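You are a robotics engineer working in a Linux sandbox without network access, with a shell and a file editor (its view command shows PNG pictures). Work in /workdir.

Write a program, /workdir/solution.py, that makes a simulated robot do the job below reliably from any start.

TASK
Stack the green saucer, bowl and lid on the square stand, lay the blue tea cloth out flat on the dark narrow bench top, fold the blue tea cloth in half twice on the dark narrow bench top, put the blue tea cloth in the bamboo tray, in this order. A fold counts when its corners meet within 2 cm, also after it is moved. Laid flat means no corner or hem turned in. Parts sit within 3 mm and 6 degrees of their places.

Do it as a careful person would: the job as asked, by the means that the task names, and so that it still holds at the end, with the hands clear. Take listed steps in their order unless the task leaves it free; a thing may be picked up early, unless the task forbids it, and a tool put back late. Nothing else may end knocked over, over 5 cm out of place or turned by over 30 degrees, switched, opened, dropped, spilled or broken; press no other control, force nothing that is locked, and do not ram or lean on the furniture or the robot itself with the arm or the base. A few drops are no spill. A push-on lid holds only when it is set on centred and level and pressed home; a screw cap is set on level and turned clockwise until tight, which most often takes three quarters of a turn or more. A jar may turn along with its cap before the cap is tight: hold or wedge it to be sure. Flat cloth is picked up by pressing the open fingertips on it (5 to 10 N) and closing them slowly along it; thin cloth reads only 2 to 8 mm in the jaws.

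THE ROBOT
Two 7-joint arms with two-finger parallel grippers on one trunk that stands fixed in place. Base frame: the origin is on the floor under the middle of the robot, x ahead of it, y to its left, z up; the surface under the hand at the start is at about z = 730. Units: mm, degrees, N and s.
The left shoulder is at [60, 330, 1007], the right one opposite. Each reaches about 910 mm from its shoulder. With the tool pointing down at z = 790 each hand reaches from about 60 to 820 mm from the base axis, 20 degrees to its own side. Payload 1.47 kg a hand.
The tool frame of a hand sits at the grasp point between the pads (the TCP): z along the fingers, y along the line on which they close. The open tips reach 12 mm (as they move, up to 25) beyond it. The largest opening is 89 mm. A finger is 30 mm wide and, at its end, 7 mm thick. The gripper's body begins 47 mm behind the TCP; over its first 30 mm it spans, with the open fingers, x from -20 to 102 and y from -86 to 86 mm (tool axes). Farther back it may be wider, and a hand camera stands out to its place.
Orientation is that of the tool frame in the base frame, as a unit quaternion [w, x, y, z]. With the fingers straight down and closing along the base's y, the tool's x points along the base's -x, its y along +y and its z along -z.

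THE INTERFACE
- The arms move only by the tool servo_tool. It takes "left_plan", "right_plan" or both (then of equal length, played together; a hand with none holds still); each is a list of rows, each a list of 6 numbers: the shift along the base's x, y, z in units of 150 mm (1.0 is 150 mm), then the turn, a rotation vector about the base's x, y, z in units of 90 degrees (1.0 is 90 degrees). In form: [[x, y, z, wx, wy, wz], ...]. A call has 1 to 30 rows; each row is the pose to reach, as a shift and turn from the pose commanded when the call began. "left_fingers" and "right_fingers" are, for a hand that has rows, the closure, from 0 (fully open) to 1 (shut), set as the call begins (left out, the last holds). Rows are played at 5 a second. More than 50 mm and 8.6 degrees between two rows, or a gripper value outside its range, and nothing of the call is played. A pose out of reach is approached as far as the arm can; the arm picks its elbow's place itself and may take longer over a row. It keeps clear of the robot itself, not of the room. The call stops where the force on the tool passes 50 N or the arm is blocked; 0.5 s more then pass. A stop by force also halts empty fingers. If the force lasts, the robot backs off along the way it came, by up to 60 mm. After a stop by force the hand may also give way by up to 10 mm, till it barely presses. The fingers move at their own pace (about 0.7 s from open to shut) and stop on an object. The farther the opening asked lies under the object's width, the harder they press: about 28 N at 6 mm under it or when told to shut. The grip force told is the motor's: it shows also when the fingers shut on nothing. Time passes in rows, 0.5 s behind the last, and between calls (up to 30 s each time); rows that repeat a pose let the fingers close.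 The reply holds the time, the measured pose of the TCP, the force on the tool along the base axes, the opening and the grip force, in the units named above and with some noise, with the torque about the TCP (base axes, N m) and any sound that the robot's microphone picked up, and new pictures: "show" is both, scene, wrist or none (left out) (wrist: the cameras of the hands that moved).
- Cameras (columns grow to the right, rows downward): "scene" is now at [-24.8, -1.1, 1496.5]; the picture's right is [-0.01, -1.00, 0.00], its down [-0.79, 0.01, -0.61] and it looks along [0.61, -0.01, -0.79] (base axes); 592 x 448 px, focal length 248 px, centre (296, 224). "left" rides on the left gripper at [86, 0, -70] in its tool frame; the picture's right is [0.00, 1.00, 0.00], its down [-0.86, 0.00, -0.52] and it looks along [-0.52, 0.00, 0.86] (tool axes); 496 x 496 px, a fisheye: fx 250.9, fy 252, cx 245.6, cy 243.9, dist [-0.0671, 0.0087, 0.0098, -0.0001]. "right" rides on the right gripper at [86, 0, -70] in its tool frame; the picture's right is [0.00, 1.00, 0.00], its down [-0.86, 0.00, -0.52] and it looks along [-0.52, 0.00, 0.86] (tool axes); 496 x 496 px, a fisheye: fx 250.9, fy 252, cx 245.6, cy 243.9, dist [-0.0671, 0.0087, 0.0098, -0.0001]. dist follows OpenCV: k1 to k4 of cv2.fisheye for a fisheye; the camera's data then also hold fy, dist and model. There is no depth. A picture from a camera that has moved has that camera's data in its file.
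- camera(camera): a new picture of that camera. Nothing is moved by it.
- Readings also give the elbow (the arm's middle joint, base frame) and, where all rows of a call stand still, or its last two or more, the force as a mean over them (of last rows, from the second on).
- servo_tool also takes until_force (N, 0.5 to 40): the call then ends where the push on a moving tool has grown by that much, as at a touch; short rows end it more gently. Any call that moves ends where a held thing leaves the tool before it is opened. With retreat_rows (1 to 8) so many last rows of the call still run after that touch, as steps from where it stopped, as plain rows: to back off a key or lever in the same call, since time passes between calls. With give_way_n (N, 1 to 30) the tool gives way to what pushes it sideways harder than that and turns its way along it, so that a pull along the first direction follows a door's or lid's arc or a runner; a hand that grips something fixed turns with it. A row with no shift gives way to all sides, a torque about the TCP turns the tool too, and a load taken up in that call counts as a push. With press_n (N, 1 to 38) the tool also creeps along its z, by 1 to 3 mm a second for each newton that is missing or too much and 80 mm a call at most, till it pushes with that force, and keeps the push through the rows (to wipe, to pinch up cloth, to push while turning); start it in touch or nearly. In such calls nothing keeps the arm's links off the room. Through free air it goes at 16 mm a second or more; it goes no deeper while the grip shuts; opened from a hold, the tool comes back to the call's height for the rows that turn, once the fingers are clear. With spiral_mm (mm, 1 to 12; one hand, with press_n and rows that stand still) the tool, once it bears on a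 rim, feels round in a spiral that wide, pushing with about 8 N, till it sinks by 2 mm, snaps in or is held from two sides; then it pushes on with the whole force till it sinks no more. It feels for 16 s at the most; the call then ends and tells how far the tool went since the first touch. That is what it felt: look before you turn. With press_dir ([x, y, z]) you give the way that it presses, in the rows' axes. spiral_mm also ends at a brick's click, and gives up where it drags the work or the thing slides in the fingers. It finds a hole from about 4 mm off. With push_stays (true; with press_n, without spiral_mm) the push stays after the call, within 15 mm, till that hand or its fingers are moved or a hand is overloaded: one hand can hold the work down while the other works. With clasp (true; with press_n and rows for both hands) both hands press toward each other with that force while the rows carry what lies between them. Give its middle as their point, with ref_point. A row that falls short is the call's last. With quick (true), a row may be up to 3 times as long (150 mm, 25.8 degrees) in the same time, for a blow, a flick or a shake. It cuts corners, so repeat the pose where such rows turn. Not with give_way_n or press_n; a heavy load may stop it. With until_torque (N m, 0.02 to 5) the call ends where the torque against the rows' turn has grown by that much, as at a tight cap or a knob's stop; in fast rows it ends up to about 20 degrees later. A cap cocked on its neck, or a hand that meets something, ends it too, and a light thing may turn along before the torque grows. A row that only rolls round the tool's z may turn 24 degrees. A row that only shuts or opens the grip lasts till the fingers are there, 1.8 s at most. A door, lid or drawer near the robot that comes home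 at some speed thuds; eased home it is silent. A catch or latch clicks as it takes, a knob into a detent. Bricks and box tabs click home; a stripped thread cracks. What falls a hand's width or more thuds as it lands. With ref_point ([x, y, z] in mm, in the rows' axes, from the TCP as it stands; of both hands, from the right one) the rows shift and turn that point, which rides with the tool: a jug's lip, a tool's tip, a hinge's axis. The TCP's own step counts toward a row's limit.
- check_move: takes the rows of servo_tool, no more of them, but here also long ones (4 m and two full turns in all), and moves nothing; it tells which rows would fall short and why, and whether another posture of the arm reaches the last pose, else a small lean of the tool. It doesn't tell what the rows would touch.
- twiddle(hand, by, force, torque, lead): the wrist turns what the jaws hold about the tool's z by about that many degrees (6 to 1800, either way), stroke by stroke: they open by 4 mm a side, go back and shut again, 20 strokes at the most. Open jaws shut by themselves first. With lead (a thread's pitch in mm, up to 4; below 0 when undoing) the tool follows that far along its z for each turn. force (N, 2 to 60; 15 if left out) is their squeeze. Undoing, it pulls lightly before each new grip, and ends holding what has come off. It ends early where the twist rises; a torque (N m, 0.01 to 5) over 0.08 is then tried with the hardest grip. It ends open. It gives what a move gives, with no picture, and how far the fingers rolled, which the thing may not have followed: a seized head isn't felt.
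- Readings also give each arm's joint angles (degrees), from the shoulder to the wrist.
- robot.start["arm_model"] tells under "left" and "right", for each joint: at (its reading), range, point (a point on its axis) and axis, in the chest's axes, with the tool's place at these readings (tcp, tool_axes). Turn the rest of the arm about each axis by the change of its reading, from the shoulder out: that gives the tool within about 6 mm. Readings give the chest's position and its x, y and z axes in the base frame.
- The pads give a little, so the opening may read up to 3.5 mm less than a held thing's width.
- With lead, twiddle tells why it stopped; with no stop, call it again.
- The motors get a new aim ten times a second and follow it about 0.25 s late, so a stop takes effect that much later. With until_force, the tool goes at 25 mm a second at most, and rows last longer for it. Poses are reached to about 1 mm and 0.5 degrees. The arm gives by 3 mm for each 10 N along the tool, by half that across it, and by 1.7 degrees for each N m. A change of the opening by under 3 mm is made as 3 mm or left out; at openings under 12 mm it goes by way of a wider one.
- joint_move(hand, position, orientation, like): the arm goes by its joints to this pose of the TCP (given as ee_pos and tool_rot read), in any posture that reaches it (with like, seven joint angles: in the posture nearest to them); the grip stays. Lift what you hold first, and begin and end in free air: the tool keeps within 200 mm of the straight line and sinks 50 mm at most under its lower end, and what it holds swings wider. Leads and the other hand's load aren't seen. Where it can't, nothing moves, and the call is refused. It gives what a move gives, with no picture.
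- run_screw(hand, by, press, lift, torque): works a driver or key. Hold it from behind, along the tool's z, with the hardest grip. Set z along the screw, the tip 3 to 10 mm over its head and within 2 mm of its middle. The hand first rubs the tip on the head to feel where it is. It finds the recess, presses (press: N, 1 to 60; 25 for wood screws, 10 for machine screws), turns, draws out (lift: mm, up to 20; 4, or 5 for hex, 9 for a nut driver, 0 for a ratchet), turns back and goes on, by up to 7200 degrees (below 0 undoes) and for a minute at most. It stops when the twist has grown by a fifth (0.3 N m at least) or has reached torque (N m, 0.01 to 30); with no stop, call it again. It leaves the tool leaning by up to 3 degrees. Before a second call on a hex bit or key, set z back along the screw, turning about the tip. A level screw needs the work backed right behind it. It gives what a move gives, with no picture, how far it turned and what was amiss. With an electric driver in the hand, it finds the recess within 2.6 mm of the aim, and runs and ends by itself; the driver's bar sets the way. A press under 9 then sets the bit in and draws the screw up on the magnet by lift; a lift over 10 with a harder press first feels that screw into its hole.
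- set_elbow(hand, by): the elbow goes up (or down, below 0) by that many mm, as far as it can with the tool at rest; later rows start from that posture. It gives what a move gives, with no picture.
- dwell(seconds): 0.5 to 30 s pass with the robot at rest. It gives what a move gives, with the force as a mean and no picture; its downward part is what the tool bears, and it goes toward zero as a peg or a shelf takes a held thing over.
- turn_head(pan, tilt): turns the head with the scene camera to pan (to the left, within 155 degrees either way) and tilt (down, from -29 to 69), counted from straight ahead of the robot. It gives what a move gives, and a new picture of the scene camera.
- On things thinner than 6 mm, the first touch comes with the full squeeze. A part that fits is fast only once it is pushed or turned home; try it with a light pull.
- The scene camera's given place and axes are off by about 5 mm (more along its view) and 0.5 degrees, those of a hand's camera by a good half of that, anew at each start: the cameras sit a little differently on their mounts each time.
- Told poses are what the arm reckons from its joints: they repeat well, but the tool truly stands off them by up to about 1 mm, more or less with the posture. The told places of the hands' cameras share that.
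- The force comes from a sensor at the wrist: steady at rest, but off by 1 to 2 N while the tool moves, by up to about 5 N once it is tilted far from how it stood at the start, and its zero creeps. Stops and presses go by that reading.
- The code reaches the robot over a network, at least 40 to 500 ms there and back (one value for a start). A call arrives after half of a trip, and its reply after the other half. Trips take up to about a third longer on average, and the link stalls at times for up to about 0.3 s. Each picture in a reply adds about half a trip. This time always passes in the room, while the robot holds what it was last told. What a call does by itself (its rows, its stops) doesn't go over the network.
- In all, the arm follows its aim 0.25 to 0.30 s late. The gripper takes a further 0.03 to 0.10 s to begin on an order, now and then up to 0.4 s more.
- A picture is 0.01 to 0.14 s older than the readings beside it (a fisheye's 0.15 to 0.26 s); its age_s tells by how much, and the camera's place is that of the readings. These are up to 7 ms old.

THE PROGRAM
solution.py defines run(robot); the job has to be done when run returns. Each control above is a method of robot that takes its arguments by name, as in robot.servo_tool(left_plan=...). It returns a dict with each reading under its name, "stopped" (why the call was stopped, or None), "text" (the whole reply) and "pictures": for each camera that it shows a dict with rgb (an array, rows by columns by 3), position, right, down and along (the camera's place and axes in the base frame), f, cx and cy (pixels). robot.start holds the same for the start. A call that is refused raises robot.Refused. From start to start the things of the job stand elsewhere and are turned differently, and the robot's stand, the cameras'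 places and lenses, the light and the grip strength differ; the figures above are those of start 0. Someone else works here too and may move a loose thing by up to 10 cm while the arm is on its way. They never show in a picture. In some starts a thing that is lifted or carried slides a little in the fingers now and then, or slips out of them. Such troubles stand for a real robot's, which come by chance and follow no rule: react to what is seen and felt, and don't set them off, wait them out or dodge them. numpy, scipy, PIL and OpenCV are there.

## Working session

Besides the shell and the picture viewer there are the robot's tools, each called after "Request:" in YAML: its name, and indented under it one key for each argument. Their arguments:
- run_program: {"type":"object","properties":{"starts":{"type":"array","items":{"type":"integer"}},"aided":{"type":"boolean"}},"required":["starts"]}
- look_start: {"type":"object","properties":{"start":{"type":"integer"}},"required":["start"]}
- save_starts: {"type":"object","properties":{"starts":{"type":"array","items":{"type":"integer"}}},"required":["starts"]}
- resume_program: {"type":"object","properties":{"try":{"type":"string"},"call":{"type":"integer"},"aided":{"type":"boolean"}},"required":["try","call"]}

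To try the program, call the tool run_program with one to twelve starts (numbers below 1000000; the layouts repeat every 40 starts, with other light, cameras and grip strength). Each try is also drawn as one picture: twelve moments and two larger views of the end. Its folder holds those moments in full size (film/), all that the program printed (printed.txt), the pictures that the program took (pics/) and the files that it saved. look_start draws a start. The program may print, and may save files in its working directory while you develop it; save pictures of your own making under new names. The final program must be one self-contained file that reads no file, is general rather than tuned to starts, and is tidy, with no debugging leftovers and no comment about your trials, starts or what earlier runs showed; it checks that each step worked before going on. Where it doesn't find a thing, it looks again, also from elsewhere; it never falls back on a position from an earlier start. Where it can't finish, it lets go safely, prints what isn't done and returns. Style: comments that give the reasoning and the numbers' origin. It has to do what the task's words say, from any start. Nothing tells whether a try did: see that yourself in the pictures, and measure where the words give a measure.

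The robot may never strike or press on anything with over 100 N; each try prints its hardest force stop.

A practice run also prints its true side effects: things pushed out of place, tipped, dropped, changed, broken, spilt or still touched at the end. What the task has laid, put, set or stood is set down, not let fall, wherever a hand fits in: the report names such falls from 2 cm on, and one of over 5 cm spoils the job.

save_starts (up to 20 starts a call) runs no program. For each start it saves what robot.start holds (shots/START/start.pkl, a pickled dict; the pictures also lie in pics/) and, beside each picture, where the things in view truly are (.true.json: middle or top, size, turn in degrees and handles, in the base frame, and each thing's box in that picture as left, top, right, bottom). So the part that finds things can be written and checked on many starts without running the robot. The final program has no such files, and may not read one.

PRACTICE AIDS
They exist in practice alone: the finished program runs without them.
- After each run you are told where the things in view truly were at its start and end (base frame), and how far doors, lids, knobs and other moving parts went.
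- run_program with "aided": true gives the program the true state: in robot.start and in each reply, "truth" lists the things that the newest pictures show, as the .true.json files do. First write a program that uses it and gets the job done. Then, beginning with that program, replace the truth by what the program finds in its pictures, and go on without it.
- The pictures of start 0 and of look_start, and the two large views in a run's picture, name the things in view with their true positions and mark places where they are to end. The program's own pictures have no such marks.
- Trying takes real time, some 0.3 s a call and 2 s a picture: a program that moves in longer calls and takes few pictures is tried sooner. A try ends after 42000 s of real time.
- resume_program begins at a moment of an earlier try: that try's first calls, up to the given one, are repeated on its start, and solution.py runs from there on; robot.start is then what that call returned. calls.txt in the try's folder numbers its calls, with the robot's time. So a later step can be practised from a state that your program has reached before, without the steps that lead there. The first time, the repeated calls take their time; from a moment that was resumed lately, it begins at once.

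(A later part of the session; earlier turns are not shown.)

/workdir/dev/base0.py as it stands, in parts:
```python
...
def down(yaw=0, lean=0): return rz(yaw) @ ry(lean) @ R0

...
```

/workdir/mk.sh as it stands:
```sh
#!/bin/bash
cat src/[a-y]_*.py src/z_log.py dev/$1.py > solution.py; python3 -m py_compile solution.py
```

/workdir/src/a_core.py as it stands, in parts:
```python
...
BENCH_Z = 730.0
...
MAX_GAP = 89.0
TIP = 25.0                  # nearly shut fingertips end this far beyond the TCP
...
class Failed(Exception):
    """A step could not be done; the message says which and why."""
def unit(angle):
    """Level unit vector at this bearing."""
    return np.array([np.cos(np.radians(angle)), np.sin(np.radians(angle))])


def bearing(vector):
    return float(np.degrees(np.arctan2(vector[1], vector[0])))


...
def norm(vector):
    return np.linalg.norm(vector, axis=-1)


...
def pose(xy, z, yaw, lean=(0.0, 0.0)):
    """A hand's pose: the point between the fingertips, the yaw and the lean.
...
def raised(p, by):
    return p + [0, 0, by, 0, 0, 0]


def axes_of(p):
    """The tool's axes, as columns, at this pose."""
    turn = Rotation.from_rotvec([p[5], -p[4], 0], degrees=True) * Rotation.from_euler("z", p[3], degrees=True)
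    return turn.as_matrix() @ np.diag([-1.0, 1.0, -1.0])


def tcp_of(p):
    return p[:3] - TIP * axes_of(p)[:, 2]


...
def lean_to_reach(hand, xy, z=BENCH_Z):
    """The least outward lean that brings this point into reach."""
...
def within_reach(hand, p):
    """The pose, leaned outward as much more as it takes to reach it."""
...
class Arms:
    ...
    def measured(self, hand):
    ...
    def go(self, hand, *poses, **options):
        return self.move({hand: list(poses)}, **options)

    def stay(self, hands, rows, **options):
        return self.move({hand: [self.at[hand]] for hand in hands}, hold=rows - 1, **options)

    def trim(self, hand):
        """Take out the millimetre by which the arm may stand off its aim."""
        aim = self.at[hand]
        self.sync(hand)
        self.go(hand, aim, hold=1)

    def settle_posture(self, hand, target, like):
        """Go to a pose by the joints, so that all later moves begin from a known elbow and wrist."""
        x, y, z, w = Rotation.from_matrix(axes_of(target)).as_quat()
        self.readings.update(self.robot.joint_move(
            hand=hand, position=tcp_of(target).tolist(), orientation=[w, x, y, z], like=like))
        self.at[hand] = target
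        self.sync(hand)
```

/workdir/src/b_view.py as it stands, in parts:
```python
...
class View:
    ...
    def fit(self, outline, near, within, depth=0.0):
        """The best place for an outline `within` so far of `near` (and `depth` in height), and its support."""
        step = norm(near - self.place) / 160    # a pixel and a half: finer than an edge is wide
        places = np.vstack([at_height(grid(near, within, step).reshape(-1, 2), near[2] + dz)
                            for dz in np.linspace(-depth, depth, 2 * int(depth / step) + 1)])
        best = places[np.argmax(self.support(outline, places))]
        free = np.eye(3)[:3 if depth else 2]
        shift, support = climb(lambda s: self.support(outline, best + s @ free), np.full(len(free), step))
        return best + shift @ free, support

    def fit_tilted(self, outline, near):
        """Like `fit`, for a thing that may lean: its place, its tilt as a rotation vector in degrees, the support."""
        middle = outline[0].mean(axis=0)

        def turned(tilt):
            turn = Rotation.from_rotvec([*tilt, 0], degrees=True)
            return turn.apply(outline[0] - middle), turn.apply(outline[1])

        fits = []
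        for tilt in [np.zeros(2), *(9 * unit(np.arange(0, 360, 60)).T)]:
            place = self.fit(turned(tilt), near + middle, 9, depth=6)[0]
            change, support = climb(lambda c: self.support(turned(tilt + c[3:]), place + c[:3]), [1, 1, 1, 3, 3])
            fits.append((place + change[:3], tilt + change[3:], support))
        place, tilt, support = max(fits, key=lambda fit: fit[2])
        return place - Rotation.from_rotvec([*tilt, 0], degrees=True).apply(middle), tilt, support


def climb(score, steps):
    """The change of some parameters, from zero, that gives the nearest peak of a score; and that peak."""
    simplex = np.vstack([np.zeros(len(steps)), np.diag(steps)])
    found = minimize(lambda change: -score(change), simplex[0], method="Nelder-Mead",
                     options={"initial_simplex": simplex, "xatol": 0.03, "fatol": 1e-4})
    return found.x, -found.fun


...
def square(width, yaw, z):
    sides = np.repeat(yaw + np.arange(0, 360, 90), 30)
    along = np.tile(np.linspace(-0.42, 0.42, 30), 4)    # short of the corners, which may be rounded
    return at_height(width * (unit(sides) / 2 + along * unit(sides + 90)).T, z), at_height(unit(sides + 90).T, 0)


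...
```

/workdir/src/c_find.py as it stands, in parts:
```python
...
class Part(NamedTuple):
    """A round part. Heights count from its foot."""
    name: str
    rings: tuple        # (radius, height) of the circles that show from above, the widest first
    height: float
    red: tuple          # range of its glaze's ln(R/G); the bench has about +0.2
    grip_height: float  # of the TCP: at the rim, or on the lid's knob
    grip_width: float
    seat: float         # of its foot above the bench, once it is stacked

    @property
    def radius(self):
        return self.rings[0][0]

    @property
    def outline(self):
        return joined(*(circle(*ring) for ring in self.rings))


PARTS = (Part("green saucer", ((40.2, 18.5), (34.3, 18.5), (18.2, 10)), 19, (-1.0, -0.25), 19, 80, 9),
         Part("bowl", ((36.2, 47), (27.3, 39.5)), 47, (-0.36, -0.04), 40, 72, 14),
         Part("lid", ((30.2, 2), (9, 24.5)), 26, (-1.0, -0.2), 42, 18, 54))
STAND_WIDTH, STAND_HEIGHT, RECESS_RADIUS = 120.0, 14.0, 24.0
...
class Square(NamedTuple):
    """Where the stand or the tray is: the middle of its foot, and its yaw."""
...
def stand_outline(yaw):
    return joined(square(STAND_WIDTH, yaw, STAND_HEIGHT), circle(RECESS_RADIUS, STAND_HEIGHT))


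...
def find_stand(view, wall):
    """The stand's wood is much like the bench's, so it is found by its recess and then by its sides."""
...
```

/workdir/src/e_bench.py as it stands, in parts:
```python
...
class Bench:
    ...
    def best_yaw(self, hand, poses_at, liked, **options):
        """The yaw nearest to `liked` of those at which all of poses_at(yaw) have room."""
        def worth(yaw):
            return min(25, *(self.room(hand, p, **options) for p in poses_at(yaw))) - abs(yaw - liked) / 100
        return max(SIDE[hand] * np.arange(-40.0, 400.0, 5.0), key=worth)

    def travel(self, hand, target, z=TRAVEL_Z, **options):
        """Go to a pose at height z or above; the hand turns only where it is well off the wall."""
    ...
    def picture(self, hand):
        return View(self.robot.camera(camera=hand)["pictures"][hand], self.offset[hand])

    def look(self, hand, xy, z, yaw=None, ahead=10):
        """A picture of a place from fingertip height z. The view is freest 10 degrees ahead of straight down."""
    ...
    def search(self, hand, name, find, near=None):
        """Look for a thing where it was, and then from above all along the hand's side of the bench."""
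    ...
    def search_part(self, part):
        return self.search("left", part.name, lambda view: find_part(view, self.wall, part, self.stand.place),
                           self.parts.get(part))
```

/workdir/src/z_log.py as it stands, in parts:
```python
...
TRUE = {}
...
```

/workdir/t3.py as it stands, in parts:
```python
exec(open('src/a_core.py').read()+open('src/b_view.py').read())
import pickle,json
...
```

```bash
cd /workdir; python3 - <<'EOF'
s=open('src/a_core.py').read()
a=s.index('    def trim'); b=s.index('    def settle_posture'); s=s[:a]+s[b:]
open('src/a_core.py','w').write(s)
s=open('src/b_view.py').read()
a=s.index('    def fit_tilted'); b=s.index('def climb')
s=s[:a]+'''    def fit_tilted(self, outline, near):
        """Like `fit`, for a thing that may be tilted about its outline's middle: place, degrees of tilt, support."""
        middle = outline[0].mean(axis=0)

        def turned(tilt):
            turn = Rotation.from_rotvec([*tilt, 0], degrees=True)
            return turn.apply(outline[0] - middle) + middle, turn.apply(outline[1])

        best = near, 0.0, -1.0
        for tilt in [np.zeros(2), *(10 * unit(np.arange(0, 360, 60)).T)]:
            place = self.fit(turned(tilt), near, 10, depth=6)[0]
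            change, support = climb(lambda c: self.support(turned(tilt + c[3:]), place + c[:3]), [1, 1, 1, 3, 3])
            if support > best[2]:
                best = place + change[:3], norm(tilt + change[3:]), support
            if support > 0.63:      # as good as a true fit gets
                break
        return best


'''+s[b:]
s=s.replace("step = norm(near - self.place) / 160 ","step = max(norm(near - self.place) / 160, 1.1) ")
open('src/b_view.py','w').write(s)
s=open('src/c_find.py').read()
s=s.replace('''    seat: float         # of its foot above the bench, once it is stacked
''','''    seat: float         # of its foot above the bench, once it is stacked
    lip: float          # seen aslant in the fingers, its thick lip makes it look this much too far away
''').replace("(-1.0, -0.25), 19, 80, 9)","(-1.0, -0.25), 23.5, 80, 9, 0.5)").replace("40, 72, 14)","40, 72, 14, 2.0)").replace("42, 18, 54)","42, 18, 54, 0.0)")
s=s.replace("# of the TCP: at the rim, or on the lid's knob","# of the TCP: the pads on the rim or the knob, the fingertips off the seat")
open('src/c_find.py','w').write(s)
EOF
cat > src/f_stack.py <<'EOF'


# ---------------------------------------------------------------- stacking

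class Stacker:
    """Stacks the parts with the left hand, on whose side they stand."""

    HAND = "left"
    CENTRED = 2.4       # of the 3 mm allowed; the rest is left for the measurement's error
    LEVEL = 4.0         # of the 6 degrees allowed
    PAST = 68.0         # with the TCP so far past the stand's middle, the camera sees it beside the held part

    def __init__(self, bench):
        self.bench = bench
        self.arms = bench.arms
        self.stacked = []
        self.in_hand = None     # the held part's foot in the tool frame
        self.grip = None        # the pose at which it was gripped

    def holds(self, part):
        return abs(self.arms.gap(self.HAND) - part.grip_width) < 4.5

    @staticmethod
    def gripping(part, place, yaw, lean):
        """The pose at which the hand holds a part whose foot is at `place`."""
        p = pose(place, place[2] + part.grip_height, yaw, lean)
        p[:3] += TIP * axes_of(p)[:, 2]
        return p

    def carrying(self, foot, yaw):
        """The pose that brings the held part's foot to this place. Only want of reach tilts it."""
        turn = yaw - self.grip[3]
        lean = self.grip[4:] @ [unit(turn), unit(turn + 90)]
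        p = within_reach(self.HAND, pose(foot, foot[2], yaw, lean))
        p[:3] += foot - (tcp_of(p) + axes_of(p) @ self.in_hand)
        return p

    def pick_up(self, part):
        """Grip the part where it is seen from just above. Returns whether it is held."""
        bench, arms, hand = self.bench, self.arms, self.HAND
        place, opening = bench.parts[part], min(part.grip_width + 22, MAX_GAP)
        # The part stays level only if the hand keeps its lean, so lean enough for both ends of the way.
        lean = max((lean_to_reach(hand, p[:2], 790) for p in (place, bench.stand.place)), key=norm)
        # A lean about the line of the jaws keeps them at one height.
        liked = bearing(lean) + 15 if norm(lean) > 2 else 90
        yaw = bench.best_yaw(hand, lambda yaw: [self.gripping(part, place, yaw, lean)], liked, gap=opening, ignore=part)
        bench.travel(hand, raised(self.gripping(part, place, yaw, lean), 75), gap=opening)
        view = bench.picture(hand)
        seen, support = view.fit(part.outline, place, 12)
        if support < 0.6:
            seen, _, support = view.fit_tilted(part.outline, place)
        dev_pick(part, seen, support)  # DEV
        if support < 0.45:
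            return False
        bench.parts[part] = seen
        self.grip = self.gripping(part, seen, yaw, lean)
        self.in_hand = (seen - tcp_of(self.grip)) @ axes_of(self.grip)
        arms.go(hand, raised(self.grip, 38))
        if not arms.go(hand, self.grip, step=10, until_force=8):
            # It may have been moved while the hand came down.
            now, _, support = bench.picture(hand).fit_tilted(part.outline, seen)
            if support > 0.4 and norm((now - seen)[:2]) < 8:
                # 6 mm under its width is the full grip; shut further, empty fingers would grow down into the bench.
                arms.stay([hand], 4, gap=max(part.grip_width - 9, 12))
                if self.holds(part):
                    return True
        self.open(part)
        self.rise()
        return False

    def open(self, part):
        self.arms.stay([self.HAND], 4, gap=min(part.grip_width + 22, MAX_GAP))

    def rise(self):
        self.arms.go(self.HAND, within_reach(self.HAND, raised(self.arms.at[self.HAND], 60)))

    def carry(self, part, xy, liked):
        """Bring the held part over a place, as low as the way allows, so that it falls little if it slips."""
        bench, hand = self.bench, self.HAND
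        way = np.linspace(self.arms.at[hand][:2], xy, 30)
        z = 12 + max([BENCH_Z + STAND_HEIGHT] + [
            place[2] + other.height for other, place in bench.parts.items() if other is not part
            and (other in self.stacked or norm(way - place[:2]).min() < other.radius + 75)])
        yaw = bench.best_yaw(hand, lambda yaw: [self.carrying(np.append(xy, z), yaw)], liked,
                             gap=part.grip_width, ignore=part)
        target = self.carrying(np.append(xy, z), yaw)
        bench.travel(hand, target, z=target[2], step=25)
        return z, yaw

    def lower(self, part, foot, yaw):
        """Lower the held part until it touches. Returns how far above `foot` that was."""
        self.arms.go(self.HAND, self.carrying(foot + [0, 0, 11], yaw), step=20, hold=1)
        self.arms.go(self.HAND, self.carrying(foot - [0, 0, 8], yaw), step=1.2, until_force=3)
        self.bench.parts[part] = foot
        return self.arms.at[self.HAND][2] - self.carrying(foot, yaw)[2]

    def sees_stand(self, view):
        """Whether the stand is about where it was; notes its exact place."""
        stand = self.bench.stand
        place, support = view.fit(square(STAND_WIDTH, stand.yaw, STAND_HEIGHT), stand.place, 9)
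        if support > 0.25 and not self.stacked:
            # The bare recess is a sharper mark than the sides.
            place = max((place, support), view.fit(stand_outline(stand.yaw), place, 2), key=lambda fit: fit[1])[0]
        dev_stand(place, support)  # DEV
        if support > 0.25:
            self.follow_stand(Square(place, stand.yaw))
        return support > 0.25

    def follow_stand(self, stand):
        for part in self.stacked:
            self.bench.parts[part] = self.bench.parts[part] + stand.place - self.bench.stand.place
        self.bench.stand = stand

    def under(self):
        """The places on which the next part has to be centred: the stand and the part below."""
        return [self.bench.stand.place] + [self.bench.parts[part] for part in self.stacked[-1:]]

    def set_down(self, part, spare_place):
        """Put the held part on its seat and let go. Returns whether it stands level there."""
        bench, arms, hand = self.bench, self.arms, self.HAND
        for _ in range(3):
            z, yaw = self.carry(part, bench.stand.place[:2] + self.PAST * unit(90), 90)
            if not self.holds(part):
                return False
            view = bench.picture(hand)
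            if self.sees_stand(view):
                break
            self.follow_stand(bench.search(hand, "stand", lambda view: find_stand(view, bench.wall), bench.stand.place))
        else:
            raise Failed("the stand could not be made out from close by")

        # The part may have slid in the fingers. Measured in one picture with its seat, the camera's errors cancel.
        now = arms.measured(hand)
        foot, tilt, support = view.fit_tilted(part.outline, tcp_of(now) + axes_of(now) @ self.in_hand)
        dev_hand(part, foot, tilt, support, yaw, (foot - tcp_of(now)) @ axes_of(now) - self.in_hand)  # DEV
        if support > 0.45:
            self.in_hand = (foot - tcp_of(now)) @ axes_of(now) + [part.lip, 0, 0]
            if tilt > self.LEVEL + 1:
                # The grip keeps a tilt; on the bare bench the part rights itself.
                self.lower(part, spare_place, self.carry(part, spare_place[:2], yaw)[1])
                return False

        seat = np.append(np.mean(self.under(), axis=0)[:2], BENCH_Z + part.seat)
        arms.go(hand, self.carrying(np.append(seat[:2], z), yaw), step=20)
        if not self.holds(part):
            return False
        high = self.lower(part, seat, yaw)
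        print('   down %.1f' % high)  # DEV
        if high > 3:
            # It bears on the rim of its 5 mm deep recess, which has 1.5 mm of play: circle lightly till it drops in.
            radii = np.concatenate([np.linspace(1, 3, 12), np.linspace(3, 0, 6)])
            arms.go(hand, *[arms.at[hand] + [*(r * unit(60 * i)), 0, 0, 0, 0] for i, r in enumerate(radii)], press_n=2.5)
        self.open(part)
        bench.parts[part], tilt, support = bench.picture(hand).fit_tilted(part.outline, seat)
        print('   tilt %.1f %.2f' % (tilt, support))  # DEV
        return support > 0.4 and tilt < self.LEVEL

    def centred(self, part):
        """Whether the part sits in the middle, seen from straight above where heights don't distort."""
        bench = self.bench
        view = bench.look(self.HAND, bench.stand.place, 850, 90, ahead=0)
        if not self.sees_stand(view):
            return False
        place, support = view.fit(part.outline, bench.stand.place + [0, 0, part.seat], 8)
        print('   check', np.round(place - bench.stand.place, 1), round(support, 2))  # DEV
        bench.parts[part] = place
        return support > 0.5 and all(norm((place - other)[:2]) < self.CENTRED for other in self.under())

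    def stack(self, part):
        bench, spare_place = self.bench, None
        for _ in range(8):
            if self.pick_up(part):
                if spare_place is None:
                    spare_place = np.append(bench.parts[part][:2], BENCH_Z)
                level = self.set_down(part, spare_place)
                if self.holds(part) or self.arms.gap(self.HAND) < part.grip_width:
                    self.open(part)
                self.rise()
                if level and self.centred(part):
                    self.stacked.append(part)
                    return
            bench.parts[part] = bench.search_part(part)
        raise Failed(f"the {part.name} could not be centred on the stand")
EOF
cat >> src/z_log.py <<'EOF'
NAME={'green saucer':'green saucer','bowl':'brewing bowl','lid':'brewing bowl lid'}
def _tr(part):
    t=TRUE.get(NAME[part.name]); return t and np.array(t['centre'],float)-[0,0,part.height/2]
def dev_pick(part,seen,support):
    t=_tr(part)
    if t is not None and (support<.6 or norm(seen-t)>2.5): print('   hover err',np.round(seen-t,1),'%.2f'%support)
_ST=[0]
def dev_stand(place,support):
    t=TRUE.get('square brewing stand')
    if t: _ST[0]=place[:2]-t['centre'][:2]
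    if support<.35 or norm(np.atleast_1d(_ST[0]))>2: print('   stand err',np.round(_ST[0],1),'%.2f'%support)
def dev_hand(part,foot,tilt,support,yaw,slid):
    t=_tr(part); o=''
    if t is not None:
        e=foot-t; e[:2]-=_ST[0]; o='rel err along %.1f across %.1f z %.1f'%(e[:2]@unit(yaw),e[:2]@unit(yaw+90),e[2])
    print('   HAND',part.name,o,'tilt %.1f %.2f'%(tilt,support),'slid',np.round(slid,1))
EOF
./mk.sh c2
```

```text
(no output)
```

Request:
run_program:
  starts: [2,3,4,6,7,8,12,14,27,32,34,38]
  aided: true

```text
start 2: the program ran to its end; ended at 267 s after 186 calls; force stops 0; side effects: none; picture: runs/030_start2/film.png
truly, at the start (base frame, mm): square brewing stand middle [672.0, 284.0, 737.0], turned 116.0 degrees; green saucer middle [727.0, 459.0, 739.0], turned -75.0 degrees; brewing bowl middle [538.0, 424.0, 753.0], turned -180.0 degrees; brewing bowl lid middle [502.0, 169.0, 743.0], turned -29.0 degrees; blue tea cloth middle [722.0, 45.0, 746.0], its own corners [[710.0, 3.0, 731.0], [691.0, 120.0, 732.0], [833.0, 89.0, 731.0], [754.0, -59.0, 731.0]], 29% lying open; dark narrow bench top top [624.0, -215.0, 730.0], turned -90.0 degrees; cloth tray top [600.0, -205.0, 735.0], turned -90.0 degrees; bamboo tray middle [600.0, -205.0, 739.0], turned -90.0 degrees; upper lantern storey middle [510.0, -405.0, 750.0], turned -90.0 degrees
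truly, at the end (base frame, mm): square brewing stand middle [672.0, 284.0, 737.0], turned 116.0 degrees; green saucer middle [673.0, 284.0, 748.0], turned -74.0 degrees; brewing bowl middle [673.0, 284.0, 767.0], turned -180.0 degrees; brewing bowl lid middle [673.0, 284.0, 797.0], turned -32.0 degrees; blue tea cloth middle [722.0, 45.0, 746.0], its own corners [[710.0, 3.0, 731.0], [691.0, 120.0, 732.0], [833.0, 89.0, 731.0], [754.0, -59.0, 731.0]], 29% lying open; dark narrow bench top top [624.0, -215.0, 730.0], turned -90.0 degrees; cloth tray top [600.0, -205.0, 735.0], turned -90.0 degrees; upper lantern storey middle [510.0, -405.0, 750.0], turned -90.0 degrees; lantern floor middle [510.0, -505.0, 745.0], turned -90.0 degrees; large lantern roof middle [635.0, -450.0, 753.0], turned -90.0 degrees; bamboo tray middle [600.0, -205.0, 739.0], turned -90.0 degrees; frog finial middle [500.0, -620.0, 746.0], turned -90.0 degrees
offset {'left': array([-0.19993517,  0.10844133, -1.53532541]), 'right': array([-3.50977141,  1.89599297, -3.47802454])} wall 7.0 t 43
   HAND green saucer rel err along 0.7 across 0.9 z 1.0 tilt 0.5 0.65 slid [-0.2 -0.5 -0.4]
   down 0.5
   tilt 0.1 0.69
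   check [0.9 0.7 9. ] 0.71
green saucer TRUE off [1. 0.] 0 [739.0, 758.0] t 71
   HAND bowl rel err along 3.1 across 1.3 z -1.5 tilt 1.1 0.68 slid [-1.3 -0.3  2. ]
   down -1.5
   tilt 0.6 0.68
   check [ 0.8  0.2 14. ] 0.77
bowl TRUE off [1. 0.] 0 [744.0, 791.0] t 93
   HAND lid rel err along 0.8 across 0.7 z 1.4 tilt 2.5 0.61 slid [-0.2 -0.5 -1.9]
   down 1.5
   tilt 9.5 0.63
   HAND lid rel err along 0.5 across 0.8 z 0.9 tilt 2.3 0.63 slid [-0.7 -0.4 -0.9]
   down 1.3
   tilt 7.6 0.66
   HAND lid rel err along 0.9 across 0.5 z 1.2 tilt 1.4 0.63 slid [ 0.4 -0.5 -1.2]
   down -1.3
   tilt 5.0 0.63
   HAND lid rel err along 0.5 across 0.8 z 0.7 tilt 1.7 0.63 slid [ 1.2 -0.1 -0.8]
   down 1.1
   tilt 8.6 0.65
   HAND lid rel err along 1.1 across 1.3 z 1.1 tilt 2.4 0.65 slid [ 1.  -0.2 -0.9]
   down 0.8
   tilt 9.1 0.64
   HAND lid rel err along 0.6 across 1.3 z 1.6 tilt 2.4 0.63 slid [ 0.7 -0.7 -1.1]
   down 0.9
   tilt 7.4 0.66
   HAND lid rel err along 0.3 across 0.9 z 0.5 tilt 1.8 0.64 slid [ 1.1 -0.6 -0.6]
   down 0.9
   tilt 10.0 0.65
   HAND lid rel err along 0.1 across 0.9 z 1.0 tilt 2.5 0.63 slid [ 1.5 -0.5 -1.5]
   down 1.3
   tilt 8.9 0.64
FAILED the lid could not be centred on the stand
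186 calls 60 pics 294

start 3: the program ran to its end; ended at 257 s after 156 calls; force stops 0; side effects: none; picture: runs/030_start3/film.png
truly, at the start (base frame, mm): square brewing stand middle [500.0, 213.0, 737.0], turned 87.0 degrees; green saucer middle [555.0, 359.0, 739.0], turned -66.0 degrees; brewing bowl middle [322.0, 198.0, 753.0], turned 87.0 degrees; brewing bowl lid middle [343.0, 411.0, 743.0], turned 29.0 degrees; blue tea cloth middle [510.0, 43.0, 748.0], its own corners [[496.0, -15.0, 731.0], [488.0, 99.0, 731.0], [565.0, 133.0, 731.0], [536.0, -85.0, 731.0]], 32% lying open; dark narrow bench top top [424.0, -265.0, 730.0], turned -90.0 degrees; cloth tray top [400.0, -255.0, 735.0], turned -90.0 degrees; bamboo tray middle [400.0, -255.0, 739.0], turned -90.0 degrees
truly, at the end (base frame, mm): square brewing stand middle [500.0, 213.0, 737.0], turned 87.0 degrees; green saucer middle [500.0, 213.0, 748.0], turned -16.0 degrees; brewing bowl middle [499.0, 212.0, 767.0], turned 92.0 degrees; brewing bowl lid middle [493.0, 309.0, 743.0], turned -7.0 degrees; blue tea cloth middle [510.0, 43.0, 748.0], its own corners [[496.0, -15.0, 731.0], [488.0, 99.0, 731.0], [565.0, 133.0, 731.0], [536.0, -85.0, 731.0]], 32% lying open; dark narrow bench top top [424.0, -265.0, 730.0], turned -90.0 degrees; cloth tray top [400.0, -255.0, 735.0], turned -90.0 degrees; upper lantern storey middle [310.0, -455.0, 750.0], turned -90.0 degrees; bamboo tray middle [400.0, -255.0, 739.0], turned -90.0 degrees; large lantern roof middle [435.0, -500.0, 753.0], turned -90.0 degrees; finished pagoda lantern middle [577.0, -530.0, 869.0], turned -90.0 degrees; lantern floor middle [310.0, -555.0, 745.0], turned -90.0 degrees; frog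 finial middle [300.0, -670.0, 746.0], turned -90.0 degrees; lantern plinth middle [439.0, -680.0, 748.0], turned -90.0 degrees
offset {'left': array([ 1.06433184, -0.65529161,  1.87032773]), 'right': array([ 0.08235168,  5.72691028, -3.69915903])} wall 15.0 t 42
   HAND green saucer rel err along 1.0 across -0.6 z -1.4 tilt 1.2 0.62 slid [-1.1  0.2  1. ]
   down -0.9
   tilt 1.1 0.65
   check [-0.  -0.4  9. ] 0.65
green saucer TRUE off [0. 0.] 0 [739.0, 758.0] t 76
   [47] stopped in row 7 (left hand): the held thing left the tool; the commanded pose is now the measured one
   HAND bowl rel err along 2.2 across -1.1 z -2.2 tilt 0.4 0.63 slid [-2.3  0.1  2.5]
   down -2.4
   tilt 0.3 0.65
   check [-0.2 -0.  14. ] 0.74
bowl TRUE off [0. 0.] 0 [744.0, 791.0] t 118
   HAND lid rel err along 1.4 across -0.4 z -0.3 tilt 3.8 0.60 slid [-0.8 -0.3  0.8]
   down -0.9
   tilt 7.4 0.62
   HAND lid rel err along 1.1 across -0.2 z -0.6 tilt 2.4 0.60 slid [-1.1 -0.3  0.8]
   down -1.1
   tilt 10.8 0.60
   HAND lid rel err along 0.8 across -0.3 z -0.9 tilt 4.1 0.61 slid [ 0.1  0.2 -1. ]
   down -0.5
   tilt 7.7 0.62
   HAND lid rel err along 1.0 across -0.5 z -0.2 tilt 2.1 0.61 slid [-0.7 -0.5  0.1]
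   down 0.0
   tilt 5.9 0.61
   [138] stopped in row 5 (left hand): the held thing left the tool; the commanded pose is now the measured one
   hover err [  12.9 -104.1   66.5] 0.43
   hover err [ 12.1 -98.4  55.6] 0.43
   hover err [ 19.7 -98.   29.8] 0.39
FAILED the lid could not be centred on the stand
156 calls 52 pics 283

start 4: the program ran to its end; ended at 336 s after 220 calls; force stops 0; side effects: none; picture: runs/030_start4/film.png
truly, at the start (base frame, mm): square brewing stand middle [576.0, 270.0, 737.0], turned 6.0 degrees; green saucer middle [664.0, 407.0, 739.0], turned 100.0 degrees; brewing bowl middle [414.0, 398.0, 753.0], turned -10.0 degrees; brewing bowl lid middle [348.0, 291.0, 743.0], turned 38.0 degrees; blue tea cloth middle [550.0, 13.0, 746.0], its own corners [[522.0, -42.0, 731.0], [506.0, 76.0, 732.0], [651.0, 80.0, 731.0], [545.0, -110.0, 731.0]], 32% lying open; dark narrow bench top top [524.0, -265.0, 730.0], turned -90.0 degrees; cloth tray top [500.0, -255.0, 735.0], turned -90.0 degrees; bamboo tray middle [500.0, -255.0, 739.0], turned -90.0 degrees; upper lantern storey middle [410.0, -455.0, 750.0], turned -90.0 degrees; large lantern roof middle [535.0, -500.0, 753.0], turned -90.0 degrees; finished pagoda lantern middle [678.0, -530.0, 869.0], turned -90.0 degrees; lantern floor middle [410.0, -555.0, 745.0], turned -90.0 degrees
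truly, at the end (base frame, mm): square brewing stand middle [576.0, 270.0, 737.0], turned 6.0 degrees; green saucer middle [576.0, 269.0, 748.0], turned 102.0 degrees; brewing bowl middle [576.0, 270.0, 767.0], turned -35.0 degrees; brewing bowl lid middle [576.0, 270.0, 797.0], turned 37.0 degrees; blue tea cloth middle [550.0, 13.0, 746.0], its own corners [[522.0, -42.0, 731.0], [506.0, 76.0, 732.0], [651.0, 80.0, 731.0], [545.0, -110.0, 731.0]], 32% lying open; dark narrow bench top top [524.0, -265.0, 730.0], turned -90.0 degrees; cloth tray top [500.0, -255.0, 735.0], turned -90.0 degrees; upper lantern storey middle [410.0, -455.0, 750.0], turned -90.0 degrees; bamboo tray middle [500.0, -255.0, 739.0], turned -90.0 degrees; lantern floor middle [410.0, -555.0, 745.0], turned -90.0 degrees; large lantern roof middle [535.0, -500.0, 753.0], turned -90.0 degrees; finished pagoda lantern middle [678.0, -530.0, 869.0], turned -90.0 degrees; frog finial middle [400.0, -670.0, 746.0], turned -90.0 degrees
offset {'left': array([-1.24624301, -1.65394791,  2.72921937]), 'right': array([2.99340456, 5.36372544, 2.40100381])} wall 17.0 t 41
   HAND green saucer rel err along 1.5 across -0.3 z -0.1 tilt 0.6 0.63 slid [-0.7 -0.3  0.7]
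   down 0.1
   tilt 0.6 0.65
   check [ 0.7 -0.3  9. ] 0.7
green saucer TRUE off [ 0. -1.] 0 [739.0, 758.0] t 91
   HAND bowl rel err along 2.3 across -2.8 z -1.4 tilt 5.1 0.63 slid [-2.7 -0.   1.9]
   [72] stopped in row 5 (left hand): the held thing left the tool; the commanded pose is now the measured one
   HAND bowl rel err along 2.2 across -0.7 z -0.3 tilt 0.5 0.65 slid [-1.8 -0.7  0.6]
   down -0.6
   tilt 0.4 0.67
   check [ 0.6  0.6 14. ] 0.75
bowl TRUE off [0. 0.] 0 [744.0, 791.0] t 152
   HAND lid rel err along 1.2 across 0.3 z 1.7 tilt 2.2 0.59 slid [ 0.4 -0.5 -1. ]
   down 1.9
   tilt 6.8 0.63
   HAND lid rel err along 1.1 across -0.7 z 1.0 tilt 1.9 0.58 slid [ 0.5 -0.5 -1.3]
   down 1.4
   tilt 6.7 0.62
   HAND lid rel err along 1.5 across -0.6 z 1.8 tilt 2.6 0.60 slid [-0.6 -0.9 -1.1]
   down 1.3
   tilt 9.7 0.63
   HAND lid rel err along 1.5 across -0.2 z 1.5 tilt 3.1 0.59 slid [ 0.4 -0.3 -1.3]
   down 1.3
   tilt 10.1 0.62
   HAND lid rel err along 1.1 across 0.2 z 1.3 tilt 3.4 0.57 slid [ 0.2 -0.4 -1.6]
   down 1.7
   tilt 8.1 0.62
   HAND lid rel err along 0.7 across -0.8 z 1.5 tilt 1.3 0.58 slid [ 0.8 -0.6 -1.2]
   down 1.1
   tilt 10.1 0.64
   HAND lid rel err along 0.5 across -0.4 z 1.1 tilt 0.5 0.59 slid [ 0.8 -0.5 -1. ]
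   down 1.3
   tilt 10.0 0.63
   HAND lid rel err along 0.8 across -0.1 z 1.6 tilt 2.3 0.61 slid [ 1.6 -0.7 -1.6]
   down 1.4
   tilt 8.6 0.61
FAILED the lid could not be centred on the stand
220 calls 69 pics 356

start 6: the program ran to its end; ended at 274 s after 186 calls; force stops 0; side effects: none; picture: runs/030_start6/film.png
truly, at the start (base frame, mm): square brewing stand middle [621.0, 270.0, 737.0], turned 74.0 degrees; green saucer middle [609.0, 428.0, 739.0], turned 171.0 degrees; brewing bowl middle [466.0, 370.0, 753.0], turned -72.0 degrees; brewing bowl lid middle [477.0, 158.0, 743.0], turned -143.0 degrees; blue tea cloth middle [649.0, 62.0, 751.0], its own corners [[614.0, 22.0, 731.0], [609.0, 139.0, 731.0], [636.0, 106.0, 773.0], [679.0, -36.0, 731.0]], 25% lying open; dark narrow bench top top [624.0, -265.0, 730.0], turned -90.0 degrees; cloth tray top [600.0, -255.0, 735.0], turned -90.0 degrees; bamboo tray middle [600.0, -255.0, 739.0], turned -90.0 degrees
truly, at the end (base frame, mm): square brewing stand middle [621.0, 270.0, 737.0], turned 74.0 degrees; green saucer middle [620.0, 269.0, 748.0], turned 167.0 degrees; brewing bowl middle [620.0, 270.0, 767.0], turned -73.0 degrees; brewing bowl lid middle [619.0, 270.0, 797.0], turned -146.0 degrees; blue tea cloth middle [649.0, 62.0, 751.0], its own corners [[614.0, 22.0, 731.0], [609.0, 139.0, 731.0], [636.0, 106.0, 773.0], [679.0, -36.0, 731.0]], 25% lying open; dark narrow bench top top [624.0, -265.0, 730.0], turned -90.0 degrees; cloth tray top [600.0, -255.0, 735.0], turned -90.0 degrees; upper lantern storey middle [510.0, -455.0, 750.0], turned -90.0 degrees; lantern floor middle [510.0, -555.0, 745.0], turned -90.0 degrees; bamboo tray middle [600.0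, -255.0, 739.0], turned -90.0 degrees; large lantern roof middle [635.0, -500.0, 753.0], turned -90.0 degrees; frog finial middle [500.0, -670.0, 746.0], turned -90.0 degrees; lotus bud middle [527.0, 712.0, 796.0], turned -90.0 degrees
offset {'left': array([1.10719677, 0.0745665 , 0.20223059]), 'right': array([ 2.18860933,  4.49749279, -5.50977872])} wall 6.0 t 43
   HAND green saucer rel err along 0.8 across -0.8 z 0.2 tilt 0.2 0.64 slid [-0.9  0.1  0.2]
   down 0.1
   tilt 0.2 0.66
   check [-0.2 -0.8  9. ] 0.7
green saucer TRUE off [-1. -1.] 0 [739.0, 758.0] t 70
   HAND bowl rel err along 1.2 across -0.5 z -0.7 tilt 0.5 0.63 slid [0.1 0.6 0.5]
   down -0.1
   tilt 0.6 0.66
   check [-0.   0.8 14. ] 0.76
bowl TRUE off [0. 0.] 0 [744.0, 791.0] t 92
   HAND lid rel err along 1.1 across -1.6 z 1.2 tilt 2.5 0.61 slid [ 1.7 -0.  -4.3]
   down 1.2
   tilt 9.8 0.64
   HAND lid rel err along 0.1 across -1.3 z 1.3 tilt 2.1 0.61 slid [ 1.2 -0.4 -1.3]
   down 1.7
   tilt 8.8 0.63
   HAND lid rel err along -0.6 across -0.9 z 2.2 tilt 2.1 0.61 slid [ 2.  -0.1 -2.3]
   down 2.0
   tilt 10.3 0.64
   HAND lid rel err along -0.3 across -1.7 z 1.4 tilt 2.3 0.61 slid [ 1.6  0.1 -1.6]
   down -1.9
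   tilt 8.2 0.63
   HAND lid rel err along 0.5 across -1.4 z 1.8 tilt 1.6 0.59 slid [ 1.1 -0.1 -0.5]
   down 1.1
   tilt 9.3 0.65
   HAND lid rel err along -0.1 across -1.0 z 1.7 tilt 2.0 0.61 slid [ 1.1 -0.2 -1.7]
   down 1.7
   tilt 9.3 0.63
   HAND lid rel err along -0.1 across -0.6 z 2.2 tilt 2.0 0.61 slid [ 0.7  0.1 -1.6]
   down 1.5
   tilt 8.4 0.63
   HAND lid rel err along -0.5 across -1.9 z 1.4 tilt 1.7 0.61 slid [ 0.6  0.1 -1.1]
   down 1.1
   tilt 10.4 0.65
FAILED the lid could not be centred on the stand
186 calls 60 pics 316

start 7: the program ran to its end; ended at 255 s after 183 calls; force stops 0; side effects: none; picture: runs/030_start7/film.png
truly, at the start (base frame, mm): square brewing stand middle [561.0, 273.0, 737.0], turned 167.0 degrees; green saucer middle [544.0, 406.0, 739.0], turned 86.0 degrees; brewing bowl middle [437.0, 424.0, 753.0], turned 61.0 degrees; brewing bowl lid middle [374.0, 246.0, 743.0], turned 68.0 degrees; blue tea cloth middle [604.0, 49.0, 749.0], its own corners [[589.0, 2.0, 731.0], [595.0, 115.0, 731.0], [607.0, 71.0, 773.0], [619.0, -70.0, 731.0]], 24% lying open; dark narrow bench top top [524.0, -265.0, 730.0], turned -90.0 degrees; cloth tray top [500.0, -255.0, 735.0], turned -90.0 degrees; bamboo tray middle [500.0, -255.0, 739.0], turned -90.0 degrees
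truly, at the end (base frame, mm): square brewing stand middle [561.0, 273.0, 737.0], turned 167.0 degrees; green saucer middle [561.0, 274.0, 748.0], turned 47.0 degrees; brewing bowl middle [561.0, 273.0, 767.0], turned 61.0 degrees; brewing bowl lid middle [560.0, 274.0, 797.0], turned 68.0 degrees; blue tea cloth middle [604.0, 49.0, 749.0], its own corners [[589.0, 2.0, 731.0], [595.0, 115.0, 731.0], [607.0, 71.0, 773.0], [619.0, -70.0, 731.0]], 24% lying open; dark narrow bench top top [524.0, -265.0, 730.0], turned -90.0 degrees; cloth tray top [500.0, -255.0, 735.0], turned -90.0 degrees; upper lantern storey middle [410.0, -455.0, 750.0], turned -90.0 degrees; bamboo tray middle [500.0, -255.0, 739.0], turned -90.0 degrees; lantern floor middle [410.0, -555.0, 745.0], turned -90.0 degrees; large lantern roof middle [535.0, -500.0, 753.0], turned -90.0 degrees; finished pagoda lantern middle [678.0, -530.0, 869.0], turned -90.0 degrees; frog finial middle [400.0, -670.0, 746.0], turned -90.0 degrees
offset {'left': array([1.13030227, 0.48010737, 1.70582791]), 'right': array([ 0.96397181,  4.3631104 , -8.19249344])} wall 11.0 t 38
   HAND green saucer rel err along -0.0 across -0.3 z 0.5 tilt 0.4 0.64 slid [ 0.9  0.7 -0.6]
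   down 0.9
   tilt 0.3 0.66
   check [0.5 0.3 9. ] 0.67
green saucer TRUE off [0. 0.] 0 [739.0, 758.0] t 62
   HAND bowl rel err along 1.8 across -0.3 z -0.7 tilt 1.1 0.65 slid [-1.1 -0.3  0.9]
   down -1.2
   tilt 0.5 0.66
   check [-0.3  0.3 14. ] 0.75
bowl TRUE off [0. 0.] 0 [744.0, 791.0] t 83
   HAND lid rel err along 0.1 across -0.1 z 1.5 tilt 2.1 0.62 slid [ 2.3  0.4 -0.6]
   down 1.2
   tilt 6.1 0.63
   HAND lid rel err along 0.5 across -0.5 z 1.2 tilt 2.9 0.62 slid [ 1.8  0.3 -1. ]
   down 1.0
   tilt 5.9 0.64
   HAND lid rel err along -0.1 across -0.3 z 1.3 tilt 2.3 0.63 slid [ 1.3  0.4 -1.7]
   down 1.7
   tilt 5.9 0.63
   HAND lid rel err along -0.4 across -0.1 z 1.7 tilt 2.7 0.61 slid [ 0.6  0.6 -1.7]
   down 1.8
   tilt 6.2 0.63
   HAND lid rel err along 0.0 across -0.8 z 1.7 tilt 2.2 0.62 slid [ 1.1  0.4 -1.8]
   down 1.8
   tilt 8.0 0.63
   HAND lid rel err along 0.6 across 0.0 z 1.3 tilt 2.0 0.62 slid [ 0.7  0.5 -1.4]
   down 1.5
   tilt 7.8 0.64
   HAND lid rel err along 0.1 across -0.6 z 1.4 tilt 2.0 0.62 slid [ 0.7  0.5 -1.5]
   down 1.5
   tilt 6.9 0.63
   HAND lid rel err along -0.5 across 0.1 z 1.3 tilt 3.2 0.63 slid [ 1.1  0.  -1.2]
   down 1.4
   tilt 5.7 0.61
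FAILED the lid could not be centred on the stand
183 calls 59 pics 292

start 8: the program ran to its end; ended at 274 s after 184 calls; force stops 0; side effects: none; picture: runs/030_start8/film.png
truly, at the start (base frame, mm): square brewing stand middle [477.0, 238.0, 737.0], turned 65.0 degrees; green saucer middle [620.0, 374.0, 739.0], turned 11.0 degrees; brewing bowl middle [379.0, 415.0, 753.0], turned -63.0 degrees; brewing bowl lid middle [335.0, 225.0, 743.0], turned -44.0 degrees; blue tea cloth middle [535.0, -15.0, 750.0], its own corners [[518.0, -64.0, 735.0], [502.0, 53.0, 732.0], [539.0, 30.0, 781.0], [559.0, -119.0, 731.0]], 24% lying open; dark narrow bench top top [524.0, -265.0, 730.0], turned -90.0 degrees; cloth tray top [500.0, -255.0, 735.0], turned -90.0 degrees; bamboo tray middle [500.0, -255.0, 739.0], turned -90.0 degrees; upper lantern storey middle [410.0, -455.0, 750.0], turned -90.0 degrees; lotus bud middle [427.0, 712.0, 796.0], turned -90.0 degrees
truly, at the end (base frame, mm): square brewing stand middle [477.0, 238.0, 737.0], turned 65.0 degrees; green saucer middle [476.0, 238.0, 748.0], turned 11.0 degrees; brewing bowl middle [476.0, 239.0, 767.0], turned -63.0 degrees; brewing bowl lid middle [475.0, 239.0, 797.0], turned -44.0 degrees; blue tea cloth middle [535.0, -15.0, 750.0], its own corners [[518.0, -64.0, 735.0], [502.0, 53.0, 732.0], [539.0, 30.0, 781.0], [559.0, -119.0, 731.0]], 24% lying open; dark narrow bench top top [524.0, -265.0, 730.0], turned -90.0 degrees; cloth tray top [500.0, -255.0, 735.0], turned -90.0 degrees; upper lantern storey middle [410.0, -455.0, 750.0], turned -90.0 degrees; bamboo tray middle [500.0, -255.0, 739.0], turned -90.0 degrees; lantern floor middle [410.0, -555.0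, 745.0], turned -90.0 degrees; large lantern roof middle [535.0, -500.0, 753.0], turned -90.0 degrees; finished pagoda lantern middle [677.0, -530.0, 869.0], turned -90.0 degrees; frog finial middle [400.0, -670.0, 746.0], turned -90.0 degrees
offset {'left': array([-0.423164  ,  0.11387197,  1.92393981]), 'right': array([ 3.28310142,  2.07241441, -5.70011769])} wall 7.0 t 41
   HAND green saucer rel err along -0.1 across -0.3 z -0.0 tilt 1.1 0.62 slid [-0.6 -0.4 -0.3]
   down 0.7
   tilt 0.2 0.65
   check [ 0.1 -0.7  9. ] 0.7
green saucer TRUE off [-1.  0.] 0 [739.0, 758.0] t 70
   HAND bowl rel err along 1.7 across -1.0 z -1.2 tilt 0.6 0.66 slid [-1.2 -0.2  1.3]
   down -1.0
   tilt 0.7 0.67
   check [-0.1  0.2 14. ] 0.76
bowl TRUE off [-1.  1.] 0 [744.0, 791.0] t 94
   HAND lid rel err along -0.6 across -1.1 z 1.9 tilt 2.5 0.65 slid [ 0.7 -0.3 -2. ]
   down 1.9
   tilt 6.5 0.63
   HAND lid rel err along 0.5 across -1.1 z 1.5 tilt 2.4 0.64 slid [-0.  -0.3 -1.4]
   down 1.3
   tilt 7.6 0.64
   HAND lid rel err along -0.3 across -0.5 z 1.8 tilt 2.0 0.64 slid [ 0.8 -0.3 -1.6]
   down 1.6
   tilt 7.6 0.64
   HAND lid rel err along -0.3 across -1.1 z 1.8 tilt 2.4 0.63 slid [ 0.7 -0.4 -1. ]
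   down 1.4
   tilt 5.1 0.64
   HAND lid rel err along -0.4 across -0.8 z 1.7 tilt 2.4 0.63 slid [ 0.8  0.  -0.9]
   down 1.0
   tilt 5.0 0.63
   HAND lid rel err along 0.2 across -0.9 z 1.4 tilt 2.5 0.64 slid [ 0.7 -0.3 -1.7]
   down 1.5
   tilt 7.1 0.64
   HAND lid rel err along -0.4 across -1.1 z 1.8 tilt 3.2 0.63 slid [ 1.1  0.  -1.6]
   down 1.7
   tilt 6.3 0.64
   HAND lid rel err along 0.4 across -0.6 z 1.8 tilt 2.4 0.65 slid [ 1.  -0.1 -1.1]
   down 1.4
   tilt 8.3 0.64
FAILED the lid could not be centred on the stand
184 calls 59 pics 307

start 12: the program ran to its end; ended at 269 s after 183 calls; force stops 0; side effects: none; picture: runs/030_start12/film.png
truly, at the start (base frame, mm): square brewing stand middle [628.0, 218.0, 737.0], turned 102.0 degrees; green saucer middle [614.0, 388.0, 739.0], turned 115.0 degrees; brewing bowl middle [482.0, 377.0, 753.0], turned 146.0 degrees; brewing bowl lid middle [466.0, 239.0, 743.0], turned 166.0 degrees; blue tea cloth middle [634.0, 11.0, 747.0], its own corners [[591.0, -41.0, 731.0], [603.0, 75.0, 731.0], [698.0, -14.0, 760.0], [655.0, -121.0, 731.0]], 31% lying open; dark narrow bench top top [624.0, -265.0, 730.0], turned -90.0 degrees; cloth tray top [600.0, -255.0, 735.0], turned -90.0 degrees; bamboo tray middle [600.0, -255.0, 739.0], turned -90.0 degrees; upper lantern storey middle [510.0, -455.0, 750.0], turned -90.0 degrees
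truly, at the end (base frame, mm): square brewing stand middle [628.0, 218.0, 737.0], turned 102.0 degrees; green saucer middle [628.0, 217.0, 748.0], turned 70.0 degrees; brewing bowl middle [628.0, 217.0, 767.0], turned 145.0 degrees; brewing bowl lid middle [628.0, 217.0, 797.0], turned 169.0 degrees; blue tea cloth middle [634.0, 11.0, 747.0], its own corners [[591.0, -41.0, 731.0], [603.0, 75.0, 731.0], [698.0, -14.0, 760.0], [655.0, -121.0, 731.0]], 31% lying open; dark narrow bench top top [624.0, -265.0, 730.0], turned -90.0 degrees; cloth tray top [600.0, -255.0, 735.0], turned -90.0 degrees; upper lantern storey middle [510.0, -455.0, 750.0], turned -90.0 degrees; lantern floor middle [510.0, -555.0, 745.0], turned -90.0 degrees; bamboo tray middle [600.0, -255.0, 739.0], turned -90.0 degrees; large lantern roof middle [635.0, -500.0, 753.0], turned -90.0 degrees; frog finial middle [500.0, -670.0, 746.0], turned -90.0 degrees
offset {'left': array([-3.36917808, -2.07121095,  0.39196176]), 'right': array([-1.52493565,  2.19907073, -3.45519827])} wall 12.0 t 39
   HAND green saucer rel err along 1.4 across 0.1 z -0.6 tilt 0.9 0.63 slid [-0.5  0.4  0.5]
   down -0.1
   tilt 0.4 0.66
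   check [0.5 0.  9. ] 0.68
green saucer TRUE off [ 0. -1.] 0 [739.0, 758.0] t 66
   HAND bowl rel err along 2.5 across 0.4 z -1.8 tilt 0.6 0.64 slid [-2.1 -0.   1.1]
   down -1.3
   tilt 0.4 0.68
   check [ 0.7  0.4 14. ] 0.76
bowl TRUE off [1. 0.] 0 [744.0, 791.0] t 87
   HAND lid rel err along 1.2 across 0.0 z 0.2 tilt 2.7 0.57 slid [-1.7  0.2 -2.3]
   down 0.6
   tilt 9.7 0.61
   HAND lid rel err along 1.0 across -0.3 z 0.8 tilt 3.7 0.59 slid [-0.4  0.2 -0.6]
   down 0.6
   tilt 7.4 0.62
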